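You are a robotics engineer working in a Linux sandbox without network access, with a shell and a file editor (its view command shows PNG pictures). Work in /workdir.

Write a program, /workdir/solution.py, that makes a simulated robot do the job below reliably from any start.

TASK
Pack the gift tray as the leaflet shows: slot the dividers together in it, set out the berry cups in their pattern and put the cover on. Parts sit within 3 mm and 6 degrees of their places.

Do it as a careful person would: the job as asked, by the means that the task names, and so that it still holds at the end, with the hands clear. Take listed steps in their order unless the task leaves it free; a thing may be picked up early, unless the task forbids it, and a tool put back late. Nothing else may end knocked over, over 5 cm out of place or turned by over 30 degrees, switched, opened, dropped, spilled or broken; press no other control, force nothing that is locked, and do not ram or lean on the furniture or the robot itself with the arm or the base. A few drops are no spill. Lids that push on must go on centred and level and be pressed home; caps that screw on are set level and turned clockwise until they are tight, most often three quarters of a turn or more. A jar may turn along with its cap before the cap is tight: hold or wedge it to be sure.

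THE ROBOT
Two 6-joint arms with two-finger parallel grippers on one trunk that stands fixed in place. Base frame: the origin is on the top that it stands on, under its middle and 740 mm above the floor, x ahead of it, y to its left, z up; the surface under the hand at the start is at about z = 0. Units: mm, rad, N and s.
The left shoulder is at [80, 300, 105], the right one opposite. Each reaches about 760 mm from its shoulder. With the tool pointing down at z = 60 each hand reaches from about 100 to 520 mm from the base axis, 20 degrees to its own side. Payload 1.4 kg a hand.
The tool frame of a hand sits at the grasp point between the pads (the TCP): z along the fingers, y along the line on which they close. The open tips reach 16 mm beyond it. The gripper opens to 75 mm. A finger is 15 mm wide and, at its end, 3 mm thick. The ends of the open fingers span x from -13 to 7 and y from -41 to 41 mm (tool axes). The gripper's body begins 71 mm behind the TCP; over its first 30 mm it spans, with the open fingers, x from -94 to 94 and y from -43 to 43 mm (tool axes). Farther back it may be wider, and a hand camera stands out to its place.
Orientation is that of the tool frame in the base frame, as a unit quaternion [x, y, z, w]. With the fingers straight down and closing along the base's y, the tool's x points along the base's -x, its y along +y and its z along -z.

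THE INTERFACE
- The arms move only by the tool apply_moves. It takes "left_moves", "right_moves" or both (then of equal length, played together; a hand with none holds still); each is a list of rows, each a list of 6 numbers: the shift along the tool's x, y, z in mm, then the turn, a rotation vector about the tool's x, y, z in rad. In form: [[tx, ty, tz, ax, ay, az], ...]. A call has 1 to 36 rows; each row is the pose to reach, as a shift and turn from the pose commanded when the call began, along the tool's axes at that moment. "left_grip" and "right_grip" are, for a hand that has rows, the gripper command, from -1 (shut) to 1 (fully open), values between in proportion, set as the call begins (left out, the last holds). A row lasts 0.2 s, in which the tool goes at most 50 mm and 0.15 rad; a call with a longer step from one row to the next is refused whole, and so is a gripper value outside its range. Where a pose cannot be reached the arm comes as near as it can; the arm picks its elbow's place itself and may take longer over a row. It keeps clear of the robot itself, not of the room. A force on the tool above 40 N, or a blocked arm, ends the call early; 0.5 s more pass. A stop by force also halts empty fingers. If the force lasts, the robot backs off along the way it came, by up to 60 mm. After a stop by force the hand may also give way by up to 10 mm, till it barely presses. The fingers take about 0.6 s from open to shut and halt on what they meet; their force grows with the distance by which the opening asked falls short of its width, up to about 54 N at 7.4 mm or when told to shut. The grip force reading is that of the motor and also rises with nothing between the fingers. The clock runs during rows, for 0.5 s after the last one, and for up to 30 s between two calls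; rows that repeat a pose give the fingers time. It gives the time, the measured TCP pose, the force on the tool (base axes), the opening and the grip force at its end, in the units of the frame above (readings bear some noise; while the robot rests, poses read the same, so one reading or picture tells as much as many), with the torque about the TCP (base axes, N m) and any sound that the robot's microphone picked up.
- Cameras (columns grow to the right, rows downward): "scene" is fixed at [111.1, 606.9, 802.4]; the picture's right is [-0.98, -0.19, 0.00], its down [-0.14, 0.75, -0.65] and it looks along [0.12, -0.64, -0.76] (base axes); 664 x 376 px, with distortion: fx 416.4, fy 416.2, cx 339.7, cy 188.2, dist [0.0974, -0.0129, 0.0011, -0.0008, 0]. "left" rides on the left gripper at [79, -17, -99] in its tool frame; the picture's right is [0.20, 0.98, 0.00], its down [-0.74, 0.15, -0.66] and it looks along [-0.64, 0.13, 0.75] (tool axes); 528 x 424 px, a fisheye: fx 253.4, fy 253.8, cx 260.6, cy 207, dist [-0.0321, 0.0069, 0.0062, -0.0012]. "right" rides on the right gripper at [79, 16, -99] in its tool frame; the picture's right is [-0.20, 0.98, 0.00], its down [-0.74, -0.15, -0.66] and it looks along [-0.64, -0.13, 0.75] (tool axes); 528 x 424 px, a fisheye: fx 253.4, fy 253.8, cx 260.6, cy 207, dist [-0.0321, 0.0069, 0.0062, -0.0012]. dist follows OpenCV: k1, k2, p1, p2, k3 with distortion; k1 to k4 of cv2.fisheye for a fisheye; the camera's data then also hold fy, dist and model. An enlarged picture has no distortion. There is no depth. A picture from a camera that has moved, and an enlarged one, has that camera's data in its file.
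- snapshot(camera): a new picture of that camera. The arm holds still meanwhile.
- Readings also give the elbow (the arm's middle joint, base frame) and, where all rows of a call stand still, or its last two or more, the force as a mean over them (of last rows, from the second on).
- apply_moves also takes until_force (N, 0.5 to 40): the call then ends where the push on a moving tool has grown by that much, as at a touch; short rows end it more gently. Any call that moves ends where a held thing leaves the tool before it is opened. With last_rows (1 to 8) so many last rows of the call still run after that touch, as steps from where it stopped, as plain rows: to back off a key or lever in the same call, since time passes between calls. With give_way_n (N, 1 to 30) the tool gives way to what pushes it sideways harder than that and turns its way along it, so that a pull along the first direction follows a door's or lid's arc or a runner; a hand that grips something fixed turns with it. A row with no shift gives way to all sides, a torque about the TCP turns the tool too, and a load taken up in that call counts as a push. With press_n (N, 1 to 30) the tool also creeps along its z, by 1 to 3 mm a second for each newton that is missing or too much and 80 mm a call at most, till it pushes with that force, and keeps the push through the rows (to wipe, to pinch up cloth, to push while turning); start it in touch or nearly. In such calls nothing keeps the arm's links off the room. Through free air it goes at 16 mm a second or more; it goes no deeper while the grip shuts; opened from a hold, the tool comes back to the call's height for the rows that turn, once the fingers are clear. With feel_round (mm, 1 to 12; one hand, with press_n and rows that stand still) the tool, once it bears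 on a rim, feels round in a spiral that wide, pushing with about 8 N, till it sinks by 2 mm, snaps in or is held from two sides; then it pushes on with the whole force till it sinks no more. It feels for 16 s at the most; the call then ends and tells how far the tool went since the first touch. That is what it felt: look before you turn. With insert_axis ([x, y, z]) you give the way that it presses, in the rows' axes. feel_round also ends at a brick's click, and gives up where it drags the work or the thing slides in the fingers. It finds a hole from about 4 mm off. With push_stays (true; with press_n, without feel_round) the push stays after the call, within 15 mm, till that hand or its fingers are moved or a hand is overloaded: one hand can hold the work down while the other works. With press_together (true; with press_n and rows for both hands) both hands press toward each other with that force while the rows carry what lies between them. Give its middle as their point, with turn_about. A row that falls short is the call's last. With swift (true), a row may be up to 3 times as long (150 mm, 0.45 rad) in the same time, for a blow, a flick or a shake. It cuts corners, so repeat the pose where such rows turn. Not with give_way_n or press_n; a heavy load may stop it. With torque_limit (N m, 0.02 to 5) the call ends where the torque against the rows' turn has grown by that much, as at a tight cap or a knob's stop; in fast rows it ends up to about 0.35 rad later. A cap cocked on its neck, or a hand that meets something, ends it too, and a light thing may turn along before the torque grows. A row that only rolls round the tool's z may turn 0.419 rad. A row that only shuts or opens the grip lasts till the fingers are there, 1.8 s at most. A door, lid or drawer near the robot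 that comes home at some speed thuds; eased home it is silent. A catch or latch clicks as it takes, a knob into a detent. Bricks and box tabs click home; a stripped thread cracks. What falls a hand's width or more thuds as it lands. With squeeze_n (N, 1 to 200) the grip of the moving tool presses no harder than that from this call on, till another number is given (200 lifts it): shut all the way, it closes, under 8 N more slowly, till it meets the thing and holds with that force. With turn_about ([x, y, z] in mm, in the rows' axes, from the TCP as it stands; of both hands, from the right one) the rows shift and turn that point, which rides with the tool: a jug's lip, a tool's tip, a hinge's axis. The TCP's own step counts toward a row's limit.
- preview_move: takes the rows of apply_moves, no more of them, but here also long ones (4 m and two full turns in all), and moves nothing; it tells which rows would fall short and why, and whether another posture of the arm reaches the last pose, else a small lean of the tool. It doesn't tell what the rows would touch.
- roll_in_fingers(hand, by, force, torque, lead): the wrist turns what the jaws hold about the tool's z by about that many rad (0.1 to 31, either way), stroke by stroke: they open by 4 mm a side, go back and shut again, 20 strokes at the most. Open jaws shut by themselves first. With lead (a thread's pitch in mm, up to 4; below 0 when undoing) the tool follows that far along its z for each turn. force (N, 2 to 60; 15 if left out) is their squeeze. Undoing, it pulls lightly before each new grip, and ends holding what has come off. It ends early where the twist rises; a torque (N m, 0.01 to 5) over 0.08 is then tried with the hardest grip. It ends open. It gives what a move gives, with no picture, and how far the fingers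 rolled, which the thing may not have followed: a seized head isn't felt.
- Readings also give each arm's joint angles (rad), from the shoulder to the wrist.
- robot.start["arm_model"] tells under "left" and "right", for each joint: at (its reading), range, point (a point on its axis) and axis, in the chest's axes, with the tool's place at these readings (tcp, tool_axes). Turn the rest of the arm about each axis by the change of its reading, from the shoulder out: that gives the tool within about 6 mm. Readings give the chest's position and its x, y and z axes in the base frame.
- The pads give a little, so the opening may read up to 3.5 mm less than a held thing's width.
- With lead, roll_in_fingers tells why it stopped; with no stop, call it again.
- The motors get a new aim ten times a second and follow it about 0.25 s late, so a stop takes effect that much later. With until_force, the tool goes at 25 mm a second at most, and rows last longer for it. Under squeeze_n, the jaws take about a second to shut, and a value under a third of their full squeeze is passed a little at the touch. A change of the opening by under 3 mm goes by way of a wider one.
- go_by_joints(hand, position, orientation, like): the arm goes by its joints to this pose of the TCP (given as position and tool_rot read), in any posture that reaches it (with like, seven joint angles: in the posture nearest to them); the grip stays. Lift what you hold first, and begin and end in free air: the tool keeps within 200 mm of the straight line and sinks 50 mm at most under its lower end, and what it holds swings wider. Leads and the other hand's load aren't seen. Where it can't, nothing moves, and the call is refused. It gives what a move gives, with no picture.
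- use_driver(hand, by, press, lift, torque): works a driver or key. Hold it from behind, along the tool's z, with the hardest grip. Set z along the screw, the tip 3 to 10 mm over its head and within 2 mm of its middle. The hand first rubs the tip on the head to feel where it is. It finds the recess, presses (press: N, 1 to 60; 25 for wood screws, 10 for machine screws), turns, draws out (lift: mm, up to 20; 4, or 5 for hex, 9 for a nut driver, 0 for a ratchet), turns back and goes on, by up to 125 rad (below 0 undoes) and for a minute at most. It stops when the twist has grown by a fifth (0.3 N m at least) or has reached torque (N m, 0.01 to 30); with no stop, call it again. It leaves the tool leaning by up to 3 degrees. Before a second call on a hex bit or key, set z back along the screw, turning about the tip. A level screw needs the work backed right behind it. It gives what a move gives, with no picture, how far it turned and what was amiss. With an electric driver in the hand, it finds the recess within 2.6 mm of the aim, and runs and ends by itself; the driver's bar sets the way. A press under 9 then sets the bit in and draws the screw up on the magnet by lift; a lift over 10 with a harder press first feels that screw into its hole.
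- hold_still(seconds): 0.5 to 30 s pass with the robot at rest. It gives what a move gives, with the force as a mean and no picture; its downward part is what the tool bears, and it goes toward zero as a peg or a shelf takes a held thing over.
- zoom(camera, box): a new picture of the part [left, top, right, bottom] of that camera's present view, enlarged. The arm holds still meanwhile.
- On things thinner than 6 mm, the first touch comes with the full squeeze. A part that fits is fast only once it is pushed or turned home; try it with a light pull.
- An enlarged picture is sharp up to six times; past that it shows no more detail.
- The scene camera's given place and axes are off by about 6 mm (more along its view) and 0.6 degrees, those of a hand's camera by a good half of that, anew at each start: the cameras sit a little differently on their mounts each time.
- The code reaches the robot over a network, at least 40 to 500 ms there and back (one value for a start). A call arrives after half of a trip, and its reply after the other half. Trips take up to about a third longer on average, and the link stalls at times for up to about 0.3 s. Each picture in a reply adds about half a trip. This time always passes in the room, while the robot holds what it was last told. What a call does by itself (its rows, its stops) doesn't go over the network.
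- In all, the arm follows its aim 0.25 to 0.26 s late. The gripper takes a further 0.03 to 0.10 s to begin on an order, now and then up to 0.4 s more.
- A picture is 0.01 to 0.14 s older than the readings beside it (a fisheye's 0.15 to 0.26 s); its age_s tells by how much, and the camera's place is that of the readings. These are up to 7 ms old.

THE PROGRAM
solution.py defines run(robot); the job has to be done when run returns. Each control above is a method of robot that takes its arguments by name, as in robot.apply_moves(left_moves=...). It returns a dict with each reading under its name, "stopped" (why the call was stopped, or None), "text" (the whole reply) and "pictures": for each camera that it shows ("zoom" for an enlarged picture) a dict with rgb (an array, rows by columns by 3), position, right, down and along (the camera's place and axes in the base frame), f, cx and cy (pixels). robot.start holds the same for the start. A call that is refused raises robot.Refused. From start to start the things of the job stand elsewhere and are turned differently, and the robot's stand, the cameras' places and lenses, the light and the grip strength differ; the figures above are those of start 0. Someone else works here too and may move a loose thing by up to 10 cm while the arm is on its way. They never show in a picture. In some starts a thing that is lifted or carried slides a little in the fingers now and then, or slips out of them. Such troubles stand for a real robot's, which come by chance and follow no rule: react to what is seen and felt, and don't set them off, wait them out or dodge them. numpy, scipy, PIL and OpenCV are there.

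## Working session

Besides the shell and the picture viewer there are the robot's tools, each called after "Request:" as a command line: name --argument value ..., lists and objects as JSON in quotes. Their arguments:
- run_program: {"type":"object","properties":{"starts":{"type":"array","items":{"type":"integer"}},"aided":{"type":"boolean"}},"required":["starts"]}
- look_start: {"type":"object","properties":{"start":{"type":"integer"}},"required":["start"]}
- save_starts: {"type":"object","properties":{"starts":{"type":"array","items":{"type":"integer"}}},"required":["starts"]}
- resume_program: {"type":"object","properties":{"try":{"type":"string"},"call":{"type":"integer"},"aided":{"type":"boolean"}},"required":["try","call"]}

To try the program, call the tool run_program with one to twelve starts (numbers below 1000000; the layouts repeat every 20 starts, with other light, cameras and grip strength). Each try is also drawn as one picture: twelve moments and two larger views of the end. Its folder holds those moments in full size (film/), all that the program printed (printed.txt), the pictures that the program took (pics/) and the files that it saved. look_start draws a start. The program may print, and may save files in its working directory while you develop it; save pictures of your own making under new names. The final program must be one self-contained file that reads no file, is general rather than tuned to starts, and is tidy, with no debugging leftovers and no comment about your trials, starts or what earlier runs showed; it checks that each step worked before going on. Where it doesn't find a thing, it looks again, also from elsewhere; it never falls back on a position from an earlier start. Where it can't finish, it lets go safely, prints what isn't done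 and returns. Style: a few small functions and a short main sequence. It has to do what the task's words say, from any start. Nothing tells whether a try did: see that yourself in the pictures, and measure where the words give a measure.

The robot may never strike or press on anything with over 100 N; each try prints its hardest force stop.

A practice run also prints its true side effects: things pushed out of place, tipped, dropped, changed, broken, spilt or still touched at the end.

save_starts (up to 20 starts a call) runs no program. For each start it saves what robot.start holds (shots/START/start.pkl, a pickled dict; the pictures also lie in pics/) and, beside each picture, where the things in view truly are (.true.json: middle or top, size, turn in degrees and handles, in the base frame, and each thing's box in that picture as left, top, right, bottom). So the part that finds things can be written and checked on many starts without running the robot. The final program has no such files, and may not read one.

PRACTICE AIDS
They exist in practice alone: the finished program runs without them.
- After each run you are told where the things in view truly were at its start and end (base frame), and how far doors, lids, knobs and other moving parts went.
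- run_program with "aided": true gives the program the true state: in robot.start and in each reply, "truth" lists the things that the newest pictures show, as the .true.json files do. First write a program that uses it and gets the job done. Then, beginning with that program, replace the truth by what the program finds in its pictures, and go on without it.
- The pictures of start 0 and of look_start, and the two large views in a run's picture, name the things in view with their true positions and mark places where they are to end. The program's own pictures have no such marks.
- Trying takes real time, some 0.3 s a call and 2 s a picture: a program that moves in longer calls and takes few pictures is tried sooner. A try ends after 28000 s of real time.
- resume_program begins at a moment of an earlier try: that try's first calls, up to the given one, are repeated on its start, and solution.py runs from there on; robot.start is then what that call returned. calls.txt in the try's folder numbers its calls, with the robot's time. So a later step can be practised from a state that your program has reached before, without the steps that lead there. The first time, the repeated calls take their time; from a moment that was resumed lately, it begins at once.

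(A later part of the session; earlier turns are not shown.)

Request:
run_program --starts '[1]' --aided true

```text
start 1: the program ran to its end; ended at 186 s after 87 calls; force stops 0; side effects: gt white strip is still touched; picture: runs/013_start1/film.png
truly, at the start (base frame, mm): divider strip middle [215.0, 435.0, 26.0], turned -90.0 degrees; divider strip middle [260.0, 435.0, 26.0], turned -90.0 degrees; divider strip middle [430.0, 180.0, 26.0], turned -90.0 degrees; divider strip middle [475.0, 180.0, 26.0], turned -90.0 degrees; berry cup middle [138.0, 105.0, 25.0], turned 8.0 degrees; berry cup middle [327.0, -154.0, 37.0], turned 92.0 degrees; berry cup middle [220.0, -94.0, 37.0], turned 14.0 degrees; berry cup middle [458.0, -182.0, 37.0], turned 21.0 degrees; berry cup middle [135.0, 41.0, 25.0], turned -34.0 degrees; berry cup middle [387.0, -228.0, 25.0], turned -170.0 degrees; berry cup middle [462.0, -113.0, 37.0], turned -136.0 degrees; berry cup middle [149.0, -154.0, 25.0], turned -96.0 degrees; berry cup middle [349.0, -64.0, 37.0], turned -64.0 degrees; gift cover middle [400.0, 435.0, 56.0], turned -90.0 degrees; gift tray parts board middle [340.0, 180.0, 12.0], turned -90.0 degrees; gift tray middle [290.0, 180.0, 29.0], turned -90.0 degrees
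truly, at the end (base frame, mm): divider strip middle [317.0, 182.0, 31.0], turned 90.0 degrees; divider strip middle [260.0, 182.0, 31.0], turned 90.0 degrees; divider strip middle [288.0, 210.0, 31.0], turned 0.0 degrees; divider strip middle [475.0, 180.0, 26.0], turned -90.0 degrees; berry cup middle [138.0, 105.0, 25.0], turned 8.0 degrees; berry cup middle [327.0, -154.0, 37.0], turned 92.0 degrees; berry cup middle [220.0, -94.0, 37.0], turned 14.0 degrees; berry cup middle [458.0, -182.0, 37.0], turned 21.0 degrees; berry cup middle [135.0, 41.0, 25.0], turned -34.0 degrees; berry cup middle [387.0, -228.0, 25.0], turned -170.0 degrees; berry cup middle [462.0, -113.0, 37.0], turned -136.0 degrees; berry cup middle [149.0, -154.0, 25.0], turned -96.0 degrees; berry cup middle [349.0, -64.0, 37.0], turned -64.0 degrees; gift cover middle [400.0, 435.0, 56.0], turned -90.0 degrees; gift tray middle [288.0, 181.0, 29.0], turned -90.0 degrees; gift tray parts board middle [340.0, 180.0, 12.0], turned -90.0 degrees
   ~~~~~~^^^^^^^^^^^^^^^^^^^^
  File "solution.py", line 1038, in g
    try: r = f(*a, **k)
             ~^^^^^^^^^
  File "solution.py", line 960, in fit_in
    put(bench, pick(bench, part, goals), part, goals)
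    ~~~^^^^^^^^^^^^^^^^^^^^^^^^^^^^^^^^^^^^^^^^^^^^^^
  File "solution.py", line 1038, in g
    try: r = f(*a, **k)
             ~^^^^^^^^^
  File "solution.py", line 923, in put
    watch(bench, arm, part)
    ~~~~~^^^^^^^^^^^^^^^^^^
  File "solution.py", line 866, in watch
    raise Failed(f"the {part.name} is not in the hand")
<run_path>.Failed: the white divider is not in the hand
```

```bash
cd /workdir; sed -n '13,$p' runs/013_start1/log.txt | grep -v "^ \|Trace" | cut -c1-5,17-215 | sed 's/  */ /g' | head -70
```

```text
[ 28 measure cover True share 0.84 [109.96 256.16 12.84 -0.68 0.07 89.94] est-true [-0.34 1.52 0.83] tilt 0 yaw -90.0
[ 28 found [('cover', [110, 256], 1), ('dark c', [-155, -139], 0), ('white ', [37, -335], 0), ('white ', [169, -363], 0), ('white ', [97, -409], 0), ('white ', [-140, -334], 0), ('pink c', [172, -294], 0
[ 28 PICK gold divider [-75. 255. 12. 0. 0. 90.] 2 goals
[ 32 look l share 0.45 jump [ 0.86 0.52 0.22 0.08 -0.1 0.02] at [-76. 248. 76.]
[ 32 measure gold divider True share 0.79 [-75.07 253.94 12.02 0. 0. 90. ] est-true [-0.07 -1.06 0.02] tilt 0 yaw -90.0
[ 37 look l share 0.47 jump [ 0.75 0.3 -0.26 -0.04 -0.01 -0.06] at [-75. 246. 76.]
[ 37 inhand True share 0.91 w 1.5 [ 8.87 0.07 -29.08 -0.17 -0.48 0.01] place [-75.19 254.37 47.27 -0.04 -0.43 90.17] est-true [-0.26 -0.69 0.27] tilt 1 yaw -90.0
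[ 37 PUT gold divider left tilt 0
[ 43 look l share 0.67 jump [-1.09 -0.62 -0.24 0.2 -0.07 0.02] at [28. 8. 78.]
[ 43 inhand True share 0.41 w 1.5 [ 8.58 0.12 -29.23 -0.08 -0.19 0.01] place [ 28.11 -0.31 48.59 0.56 0.19 -90.03] est-true [0.05 0.58 0.59] tilt 0 yaw 90.0
[ 45 look l share 0.57 jump [-0.57 -0.08 -0.25 0.05 0.07 -0.07] at [28. 8. 47.]
[ 45 inhand True share 0.37 w 1.5 [ 7.28 0.12 -29.2 -0.08 -0.25 0.02] place [ 28.15 1.17 17.33 0.36 0.17 -90.11] est-true [0.12 2.08 0.33] tilt 0 yaw 90.0
[ 48 look l share 0.69 jump [ 0.16 -0.17 0.28 -0.07 -0.06 0.03] at [28. 8. 81.]
[ 48 measure gold divider True share 0.49 [ 28.44 0. 15.01 -0.25 0.25 -90.11] est-true [ 0.51 -0. -1.99] tilt 0 yaw 90.0
[ 48 DONE gold divider [0.06 0.33]
[ 48 PICK gold divider [-30. 255. 12. 0. 0. 90.] 2 goals
[ 51 look l share 0.41 jump [-0.37 0.51 0.2 0.13 0.02 0.19] at [-31. 247. 79.]
[ 51 measure gold divider True share 0.82 [-29.93 254.03 12. -0.08 -0.06 89.97] est-true [ 0.05 -0.97 0. ] tilt 0 yaw -90.0
[ 57 look l share 0.40 jump [ 0.16 0.17 0.06 0.03 -0.03 0.02] at [-29. 247. 76.]
[ 57 inhand True share 0.91 w 1.7 [ 8.09 0.06 -30.37 -0.1 0.04 -0.03] place [-29.37 255.16 46.11 -0.3 -0.13 90.08] est-true [ 0.56 -0.82 0.11] tilt 0 yaw -90.0
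[ 57 PUT gold divider left tilt 0
[ 62 look l share 0.70 jump [-0.62 -0.5 -0.8 0.03 0.17 -0.12] at [-30. 8. 78.]
[ 62 inhand True share 0.39 w 1.7 [ 8.12 0.13 -30.26 -0.06 0.03 -0.04] place [-29.87 -0.05 47.97 -0.33 0.27 -90.06] est-true [ 0.22 -0.04 -0.03] tilt 1 yaw 90.0
[ 65 look l share 0.70 jump [-0.13 0.24 -0.05 0.03 0.04 0. ] at [-29. 9. 78.]
[ 65 inhand True share 0.43 w 1.7 [ 8.01 0.15 -30.32 -0.02 0.14 -0.03] place [-29.25 0.57 48.01 -0.05 0.44 -90.14] est-true [0.82 0.5 0.01] tilt 0 yaw 90.0
[ 67 look l share 0.56 jump [ 1.22 -1.62 0.66 -0.2 -0.26 -0.03] at [-29. 9. 48.]
[ 67 inhand True share 0.39 w 1.7 [ 7.7 0.16 -30.32 -0.02 0.73 -0.12] place [-28.78 1.32 17.5 0.81 0.26 -90.03] est-true [ 2.13 -0.84 0.5 ] tilt 0 yaw 90.0
[ 70 look l share 0.60 jump [ 0.62 -0.04 -0.49 0.14 0.13 0.02] at [-28. 8. 81.]
[ 70 measure gold divider True share 0.46 [-28.31 1.01 15.04 -0.26 0.21 -90.24] est-true [ 1.77 -0.98 -1.96] tilt 0 yaw 90.0
[ 70 DONE gold divider [1.03 0.39]
[ 70 PICK white divider [140. 0. 12. 0. 0. 90.] 2 goals
[ 73 look l share 0.66 jump [ 0.47 -0.07 -2.51 0.07 0.38 0.16] at [141. 10. 77.]
[ 73 measure white divider True share 0.80 [141.43 -0.6 12.16 -0.11 0.17 -89.98] est-true [ 1.47 -0.61 0.16] tilt 0 yaw -90.0
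[ 80 look l share 0.66 jump [ 0.25 -0.28 -0.67 -0.06 0.05 0.03] at [141. 8. 78.]
[ 80 inhand True share 0.84 w 1.2 [ 8.54 -0.16 -32.39 -0.26 -0.03 -0.03] place [140.1 -0.26 45.33 -0.49 0.57 -90.07] est-true [ 1.27 -0.27 0.33] tilt 1 yaw -90.0
[ 80 PUT white divider left tilt 0
[ 85 look l share 0.63 jump [-0.47 0.52 0.2 0.14 0.17 0.32] at [-9. 29. 81.]
[ 85 inhand True share 0.89 w 1.2 [ 8.35 -0.14 -32.28 -0.29 0.37 0.02] place [-0.48 29.23 48.82 0.17 0.54 0.32] est-true [ 0.65 -1.81 1.82] tilt 0 yaw 0.0
[ 87 look l share 0.57 jump [-0.65 0.06 0.39 0.01 0.08 -0.04] at [-9. 28. 51.]
[ 87 inhand False share 0.29 w 1.2 [ 8.35 -0.14 -32.28 -0.29 0.37 0.02] place [-0.78 28.44 18.63 -0.08 0.44 0.1 ] est-true [ 1.33 -1.54 1.63] tilt 0 yaw 0.0
[ 87 FAILED the white divider is not in the hand
<run_d: the white divider is not in the hand
```

```bash
cd /workdir && ls && ls src dev runs && wc -l src/*.py
```

```text
dev
m.png
main.py
mont.py
pics
runs
shots
solution.py
src
start0
tab.py
dev:
__pycache__
bot.py
cal_007_start12_left.pkl
cal_007_start12_right.pkl
cal_007_start20_left.pkl
cal_007_start20_right.pkl
col.py
edge.py
foot.py
geo.py
mk.py
t1.py
t10.py
t11.py
t12.py
t13.py
t14.py
t15.py
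t16.py
t17.py
t18.py
t19.py
t2.py
t3.py
t4.py
t5.py
t6.py
t7.py
t8.py
t9.py
view.py
x1.py

runs:
002_start1
003_start2
004_start2
005_start2
006_start2
007_start12
007_start20
008_start12
009_start2
010_start8
011_start3
011_start8
012_start23
013_start1

src:
a_geometry.py
b_picture.py
c_arm.py
d_parts.py
e_bench.py
f_steps.py
   93 src/a_geometry.py
  227 src/b_picture.py
  167 src/c_arm.py
  190 src/d_parts.py
   92 src/e_bench.py
  233 src/f_steps.py
 1002 total
```

```bash
cd /workdir && cat src/a_geometry.py src/b_picture.py
```

```text
"""Packs the berry gift tray: gold dividers, white dividers, berry cups, cover.

Everything is reckoned in the tray's frame: origin on the table under the tray's middle,
x away from the robot, y to its left, z up; mm and rad. The joint readings are some degrees
off, so each picture of a hand camera is matched to the tray and its board, which corrects
a model of the arm. Parts are measured in the same pictures, before, in and after the grip.
"""
import itertools

import cv2
import numpy as np
from numpy.linalg import inv, norm
from scipy.spatial.transform import Rotation

# The kit.
BOARD_Z, FLOOR_Z, RIM_Z = 12.0, 15.0, 45.0
BOARD = ((-115, -370, 0), (215, 370, BOARD_Z))
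MAT = ((-112, -367.5, 0), (212.5, 367.5, BOARD_Z))
PITCH = 57.0


class Failed(Exception):
    """A step that did not work."""


# ---------------------------------------------------------------- geometry

def pose(shift=(0, 0, 0), turn=(0, 0, 0)):
    """4 x 4 transforms from shifts and rotation vectors."""
    shift, turn = np.broadcast_arrays(np.array(shift, float), np.array(turn, float))
    out = np.zeros(shift.shape[:-1] + (4, 4))
    out[..., :3, :3] = Rotation.from_rotvec(turn.reshape(-1, 3).copy()).as_matrix().reshape(out.shape[:-2] + (3, 3))
    out[..., :3, 3], out[..., 3, 3] = shift, 1
    return out


def pose6(x):
    return pose(x[..., :3], x[..., 3:])


def vector6(transform):
    """The inverse of pose6."""
    turn = Rotation.from_matrix(transform[..., :3, :3].reshape(-1, 3, 3)).as_rotvec()
    return np.concatenate([transform[..., :3, 3], turn.reshape(transform.shape[:-2] + (3,))], -1)


def about(axis, degrees):
    return pose(turn=np.radians(degrees) * np.eye(3)["xyz".index(axis)])


def turns(axis, degrees):
    return np.array([about(axis, angle) for angle in degrees])


def pairs(first, second):
    """Every transform of one list followed by every one of another."""
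    return (np.array(first)[:, None] @ np.array(second)).reshape(-1, 4, 4)


def moved(transform, points):
    return np.asarray(points, float) @ transform[..., :3, :3].swapaxes(-1, -2) + transform[..., None, :3, 3]


def unit(v):
    return v / (norm(v, axis=-1, keepdims=True) + 1e-12)


def raised(transform, height):
    return pose((0, 0, height)) @ transform


def gap(goal, now):
    """Shift and turn from one pose to another, in the tray's axes."""
    turn = vector6(goal @ inv(now))[..., 3:]
    return np.concatenate([goal[..., :3, 3] - now[..., :3, 3], turn], -1)


def lean(transform):
    """Degrees between the pose's z and the vertical."""
    return np.degrees(np.arccos(np.clip(transform[2, 2], -1, 1)))


def spread(shift, degrees):
    """Covariance of a pose from its standard deviations."""
    return np.diag(np.r_[np.broadcast_to(shift, 3), np.radians(np.broadcast_to(degrees, 3))] ** 2 + 1e-12)


def block(low, high, rounding=0.0, frame=np.eye(4)):
    """A rounded box: its pose, its half size and the radius that is added all round."""
    return frame @ pose(np.add(low, high) / 2), np.subtract(high, low) / 2, rounding


DOWN = about("y", 180)


# ---------------------------------------------------------------- pictures

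TEAL, PURPLE, WOOD, WHITE, PINK, DARK, LEAF, RED, RIBBON, BLACK, OTHER = (1 << k for k in range(11))
GOLD, ANY = WOOD, (1 << 11) - 1


def colour_labels(red, blue, light):
    """One colour bit a pixel, from log(R/G), log(B/G) and the brightness."""
    neutral = (abs(red - 0.02) < 0.14) & (abs(blue + 0.04) < 0.15)
    around = cv2.morphologyEx(cv2.blur(light, (15, 15)), cv2.MORPH_CLOSE, np.ones((121, 121)))
    rules = [(BLACK, (light < 14) | (neutral & (light < 56))),
             (TEAL, (red < -0.13) & (blue > -0.22)),
             (PURPLE, (blue > 0.22) & (red > 0.05) & (blue > red - 0.1)),
             (RIBBON, (red > 0.48) & (blue > 0.08)),
             (RED, red > 0.7),
             (LEAF, (red < 0.03) & (blue < -0.33)),
             (WHITE, neutral),
             (PINK, (red > 0.15) & (blue > -0.1)),
             (DARK, (red > 0.12) & (light < around * np.clip(0.62 + 1.2 * (red + blue), 0.42, 0.8))),
             (WOOD, blue < -0.18)]
    return np.select([rule for _, rule in rules], [label for label, _ in rules], OTHER).astype(np.uint16)


class Picture:
    """A picture with its lens and colour labels. cast sums up the colour of the mat in that camera."""

    def __init__(self, data, cast):
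        self.focal = np.array([data["f"], data.get("fy", data["f"])])
        self.centre = np.array([data["cx"], data["cy"]])
        self.fisheye = data.get("model") == "fisheye"
        self.bend = np.r_[1, data.get("dist", [0, 0])[:4 if self.fisheye else 2]][::-1]
        self.camera = pose(data["position"], Rotation.from_matrix(np.c_[data["right"], data["down"], data["along"]]).as_rotvec())
        self.rgb = cv2.GaussianBlur(data["rgb"].astype(np.float32), (0, 0), 0.6)
        logs, light = np.log(self.rgb + 4), self.rgb.mean(2)
        red, blue = logs[..., 0] - logs[..., 1], logs[..., 2] - logs[..., 1]
        mat = (red < -0.11) & (abs(blue) < 0.2) & (light > 45)
        if mat.sum() > 500:
            cast += mat.sum() * np.array([np.median(red[mat]) + 0.24, np.median(blue[mat]), 1])
        self.labels = colour_labels(red - cast[0] / cast[2], blue - cast[1] / cast[2], light)
        self.hidden = cv2.dilate((cv2.blur(light, (5, 5)) < 5).astype(np.uint8), np.ones((7, 7)))

    def pixels(self, points):
        """Where points, given in the camera's frame, appear."""
        across = np.hypot(points[..., 0], points[..., 1]) + 1e-9
        angle = np.arctan2(across, points[..., 2])
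        radius = np.minimum(angle, 1.7) if self.fisheye else np.tan(np.minimum(angle, 1.0))
        return points[..., :2] * (radius * np.polyval(self.bend, radius ** 2) / across)[..., None] * self.focal + self.centre

    def rays(self, pixels):
        flat = (pixels - self.centre) / self.focal
        radius = bent = norm(flat, axis=-1, keepdims=True)
        for _ in range(6):
            radius = bent / np.polyval(self.bend, radius ** 2)
        angle = radius if self.fisheye else np.arctan(radius)
        return np.concatenate([unit(flat) * np.sin(angle), np.cos(angle)], -1)

    def labels_at(self, pixels):
        """The labels at these pixels; 0 outside the picture and behind the gripper."""
        last = np.array(self.labels.shape[::-1]) - 1
        u, v = np.moveaxis(np.clip(np.rint(pixels), 0, last).astype(int), -1, 0)
        return self.labels[v, u] * (((pixels >= 1) & (pixels < last)).all(-1) & (self.hidden[v, u] == 0))

    def labels_on(self, points):
        return self.labels_at(self.pixels(moved(inv(self.camera), points)))

    def edges(self, pixels, normals, inner, outer, reach, by_light):
        """How far along each normal the colour turns from inner to outer, or NaN."""
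        steps = np.arange(-reach - 5, reach + 5.1, 0.5)
        lines = (pixels[:, None] + steps[:, None] * normals[:, None]).astype(np.float32)
        side = (normals[:, None, ::-1] * (1, -1)).astype(np.float32)
        rgb = sum(cv2.remap(self.rgb, lines + s * side, None, cv2.INTER_LINEAR, borderMode=cv2.BORDER_REPLICATE) for s in (-1, 1)) / 2
        labels, at = self.labels_at(lines), np.arange(10, len(steps) - 10)
        slope = rgb[:, at + 1] - rgb[:, at - 1]
        light = slope @ (0.3, 0.59, 0.11)
        hue = np.hypot(slope[..., 0] - slope[..., 1], slope[..., 2] - slope[..., 1])
        alike = (inner == outer)[:, None]
        strength = np.where(alike, -light, np.hypot(hue, by_light * light))
        before, after = (np.bitwise_or.reduce([labels[:, at + s * k] for k in range(2, 9)]) for s in (-1, 1))
        fits = (before & inner[:, None] > 0) & (after & outer[:, None] > 0) & (labels[:, at - 3] > 0) & (labels[:, at + 3] > 0)
        fits &= alike | (labels[:, at + 7] & inner[:, None] == 0) & (labels[:, at - 4] & outer[:, None] & ~inner[:, None] & (TEAL | PURPLE) == 0)
        peak = (strength >= np.roll(strength, 1, 1)) & (strength >= np.roll(strength, -1, 1)) & (strength > 3)
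        score = (fits & peak) * strength * np.exp(-0.5 * (steps[at] / reach) ** 2)
        best, row = score[:, 1:-1].argmax(1) + 1, np.arange(len(pixels))
        a, b, c = (strength[row, best + k] for k in (-1, 0, 1))
        offset = steps[at[best]] + 0.5 * np.clip((a - c) / (2 * (a - 2 * b + c) - 1e-9), -0.5, 0.5)
        return np.where(score[row, best] > 0, offset, np.nan)


class Boxes:
    """A thing made of coloured boxes (low corner, high corner, colour), seen against a background colour."""

    def __init__(self, boxes, background, by_light=0.0, spacing=3.0):
        self.low, self.high, self.colour = (np.array(column) for column in zip(*boxes))
        self.background, self.by_light = background, by_light
        points, along = [], []
        for low, high, axis in ((*box[:2], axis) for box in boxes for axis in range(3)):
            choices = [(low[k], high[k]) for k in range(3)]
            length = high[axis] - low[axis]
            if length > 8:
                choices[axis] = np.linspace(low[axis] + 3, high[axis] - 3, int(length / spacing))
                points += itertools.product(*choices)
                along += [np.eye(3)[axis]] * (len(points) - len(along))
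        self.points, self.along = np.array(points, float), np.array(along)

    def first_hit(self, eye, rays):
        """Distance, colour and whether it is a top face, for each ray."""
        with np.errstate(divide="ignore", invalid="ignore"):
            ends = np.array([(corner - eye) / rays[:, None] for corner in (self.low, self.high)])
        enter, leave = ends.min(0), ends.max(0).min(2)
        distance = np.where((enter.max(2) <= leave) & (leave > 0), enter.max(2), np.inf)
        row, box = np.arange(len(rays)), distance.argmin(1)
        distance, top = distance[row, box], enter[row, box].argmax(1) == 2
        missed = np.isinf(distance) | (self.colour[box] == TEAL) & ~top
        return distance, np.where(missed, self.background, self.colour[box]), top

    def outline(self, picture, seen):
        """Edge points in view, their normals in the picture and the colours on both sides."""
        eye = inv(seen)[:3, 3]
        keep = picture.labels_at(picture.pixels(moved(seen, self.points))) > 0
        keep[keep] = self.first_hit(eye, unit(self.points[keep] - eye))[0] > norm(self.points[keep] - eye, axis=1) - 0.3
        points = self.points[keep]
        pixels = picture.pixels(moved(seen, points))
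        normals = unit(picture.pixels(moved(seen, points + 0.3 * self.along[keep])) - pixels)[:, ::-1] * (1, -1)
        (_, inner, top), (_, outer, outer_top) = (self.first_hit(eye, picture.rays(pixels + s * normals) @ seen[:3, :3]) for s in (-1.2, 1.2))
        flip = np.where(inner == outer, outer_top, (inner == self.background) | (inner == TEAL) & (outer != self.background))
        keep = (inner != outer) | (inner == PURPLE) & (top != outer_top)
        normals[flip] *= -1
        return points[keep], normals[keep], np.where(flip, outer, inner)[keep], np.where(flip, inner, outer)[keep]


def fit(picture, shape, seen_at, mean, cov, reaches, start=None):
    """Matches a shape's outline to the picture. seen_at gives its pose in the camera from parameters
    with this prior. Returns them, their covariance and the share of the outline that was matched."""
    x, nudges = np.array(mean if start is None else start, float), np.sqrt(np.diag(cov)) * 1e-3
    prior = inv(cov)
    for reach in reaches:
        seen = seen_at(x)
        points, normals, inner, outer = shape.outline(picture, seen)
        if reach > 3:
            points, normals, inner, outer = (a[inner & outer != PURPLE] for a in (points, normals, inner, outer))
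        if len(points) < 8:
            return np.array(mean, float), cov, 0.0
        pixels = picture.pixels(moved(seen, points))
        offset = picture.edges(pixels, normals, inner, outer, reach, shape.by_light)
        found = ~np.isnan(offset)
        points, normals, goal = points[found], normals[found], (pixels * normals).sum(1)[found] + offset[found]
        for scale in np.maximum(reach / np.array([2.5, 4, 6]), 0.55):
            poses = seen_at(x + np.vstack([0 * x, np.diag(nudges)]))
            misses = (picture.pixels(moved(poses, points)) * normals).sum(-1) - goal
            slopes, miss = ((misses[1:] - misses[0]) / nudges[:, None]).T, misses[0]
            weights = 0.25 / (scale ** 2 + miss ** 2)
            information = prior + slopes.T @ (slopes * weights[:, None])
            x = x - np.linalg.solve(information, slopes.T @ (weights * miss) + prior @ (x - mean))
    return x, inv(information), (abs(miss) < 1.2).sum() / len(pixels)


def fit_pose(picture, shape, guess, frame, cov, reaches):
    """A thing's pose in the tray's frame, from a guess whose covariance is given in another frame."""
    before, after = inv(picture.camera) @ frame, inv(frame) @ guess
    x, _, share = fit(picture, shape, lambda x: before @ pose6(x) @ after, np.zeros(6), cov, reaches)
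    return frame @ pose6(x) @ after, share


SCENE = Boxes([(*MAT, TEAL), ((-97, -97, BOARD_Z), (97, 97, FLOOR_Z), PURPLE),
               ((-87, -87, FLOOR_Z), (-85, 87, RIM_Z), PURPLE), ((85, -87, FLOOR_Z), (87, 87, RIM_Z), PURPLE),
               ((-87, -87, FLOOR_Z), (87, -85, RIM_Z), PURPLE), ((-87, 85, FLOOR_Z), (87, 87, RIM_Z), PURPLE)], WOOD)


class Fingertips:
    """The outline of both fingertips at an opening, in the tool's frame."""
    by_light = 1.0
    LINES = [((6.8, 1.8, 14), (6.6, 5.6, -6), 16), ((4, 0, 16.2), (-4, 0, 16.1), 5),
             ((-7.3, 0, 14), (-19.9, 0, 0), 10), ((5.2, 1, 16.9), (5.2, 2, 16.9), 4)]

    def __init__(self, width):
        points = np.vstack([np.linspace(a, b, n) for a, b, n in self.LINES])
        ahead = points + np.vstack([np.tile(np.subtract(b, a) * 0.01, (n, 1)) for a, b, n in self.LINES])
        self.points, self.ahead, self.inside = (np.vstack([(p + (0, width / 2, 0)) * (1, s, 1) for s in (-1, 1)])
                                                for p in (points, ahead, np.tile((2.0, 1, 2), (len(points), 1))))

    def outline(self, picture, seen):
        pixels, ahead, inside = (picture.pixels(moved(seen, p)) for p in (self.points, self.ahead, self.inside))
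        normals = unit(ahead - pixels)[:, ::-1] * (1, -1)
        normals *= np.sign(((inside - pixels) * normals).sum(1))[:, None]
        return self.points, normals, np.full(len(pixels), ANY), np.full(len(pixels), ANY)


def hide_gripper(picture, lens, width):
    """Marks the pixels that the fingers and the gripper's body cover."""
    tip = [(6.8, 2, 16), (5, 0, 16.5), (-5.5, 0, 16), (-5.5, 2, 16), (6.8, 7, -14), (-30, 0, -14), (6.8, 0, -14)]
    root = tip[4:] + [(10, 0, -66), (10, 27, -66), (-45, 0, -40), (-45, 12, -40)]
    parts = [(np.array(part) + (0, width / 2, 0)) * (1, s, 1) for part in (tip, root) for s in (-1, 1)]
    parts.append([(12, y, -66) for y in range(-70, 71, 10)] + [(0, -70, -150), (0, 70, -150)])
    for part in parts:
        hull = cv2.convexHull(np.rint(picture.pixels(moved(inv(lens), part))).astype(np.int32))
        cv2.fillConvexPoly(picture.hidden, hull, 1)
        cv2.polylines(picture.hidden, [hull], True, 1, 3)


def plane(xs, ys, z):
    return np.stack(np.meshgrid(xs, ys, [z], indexing="ij"), -1)[:, :, 0].astype(float)


def best_match(grid, maps, pattern, size, yaws):
    """Slides and turns a pattern (weights for each map, by x and y) over maps of a grid. Returns its best score and pose."""
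    steps = np.arange(-size, size + 1) * (grid[0, 1, 1] - grid[0, 0, 1])
    best = (0, None)
    for yaw in yaws:
        x, y, _ = np.moveaxis(plane(steps, steps, 0) @ about("z", yaw)[:3, :3], -1, 0)
        score = sum(cv2.filter2D(seen.astype(np.float32), -1, weights, borderType=cv2.BORDER_CONSTANT) for seen, weights in zip(maps, pattern(x, y)))
        if score.max() > best[0]:
            best = (score.max(), pose(grid.reshape(-1, 3)[score.argmax()] * (1, 1, 0)) @ about("z", yaw))
    return best


def find_tray(pictures):
    """The tray's pose in the base frame, roughly: where a purple square lies on the teal mat."""
    def pattern(x, y):
        tray = np.maximum(abs(x), abs(y)) < 94
        mat = (x > MAT[0][0]) & (x < MAT[1][0]) & (abs(y) < MAT[1][1]) & ~tray
        return 3.0 * tray - mat, mat - 2.0 * tray, -1.0 * (mat | tray)
    grid = plane(range(-150, 750, 6), range(-900, 900, 6), 22)
    labels = np.array([p.labels_on(grid) for p in pictures])
    score, place = best_match(grid, [(labels == colour).any(0) for colour in (PURPLE, TEAL, WOOD)], pattern, 75, range(-30, 31, 3))
    return place if score > 1200 else None
```

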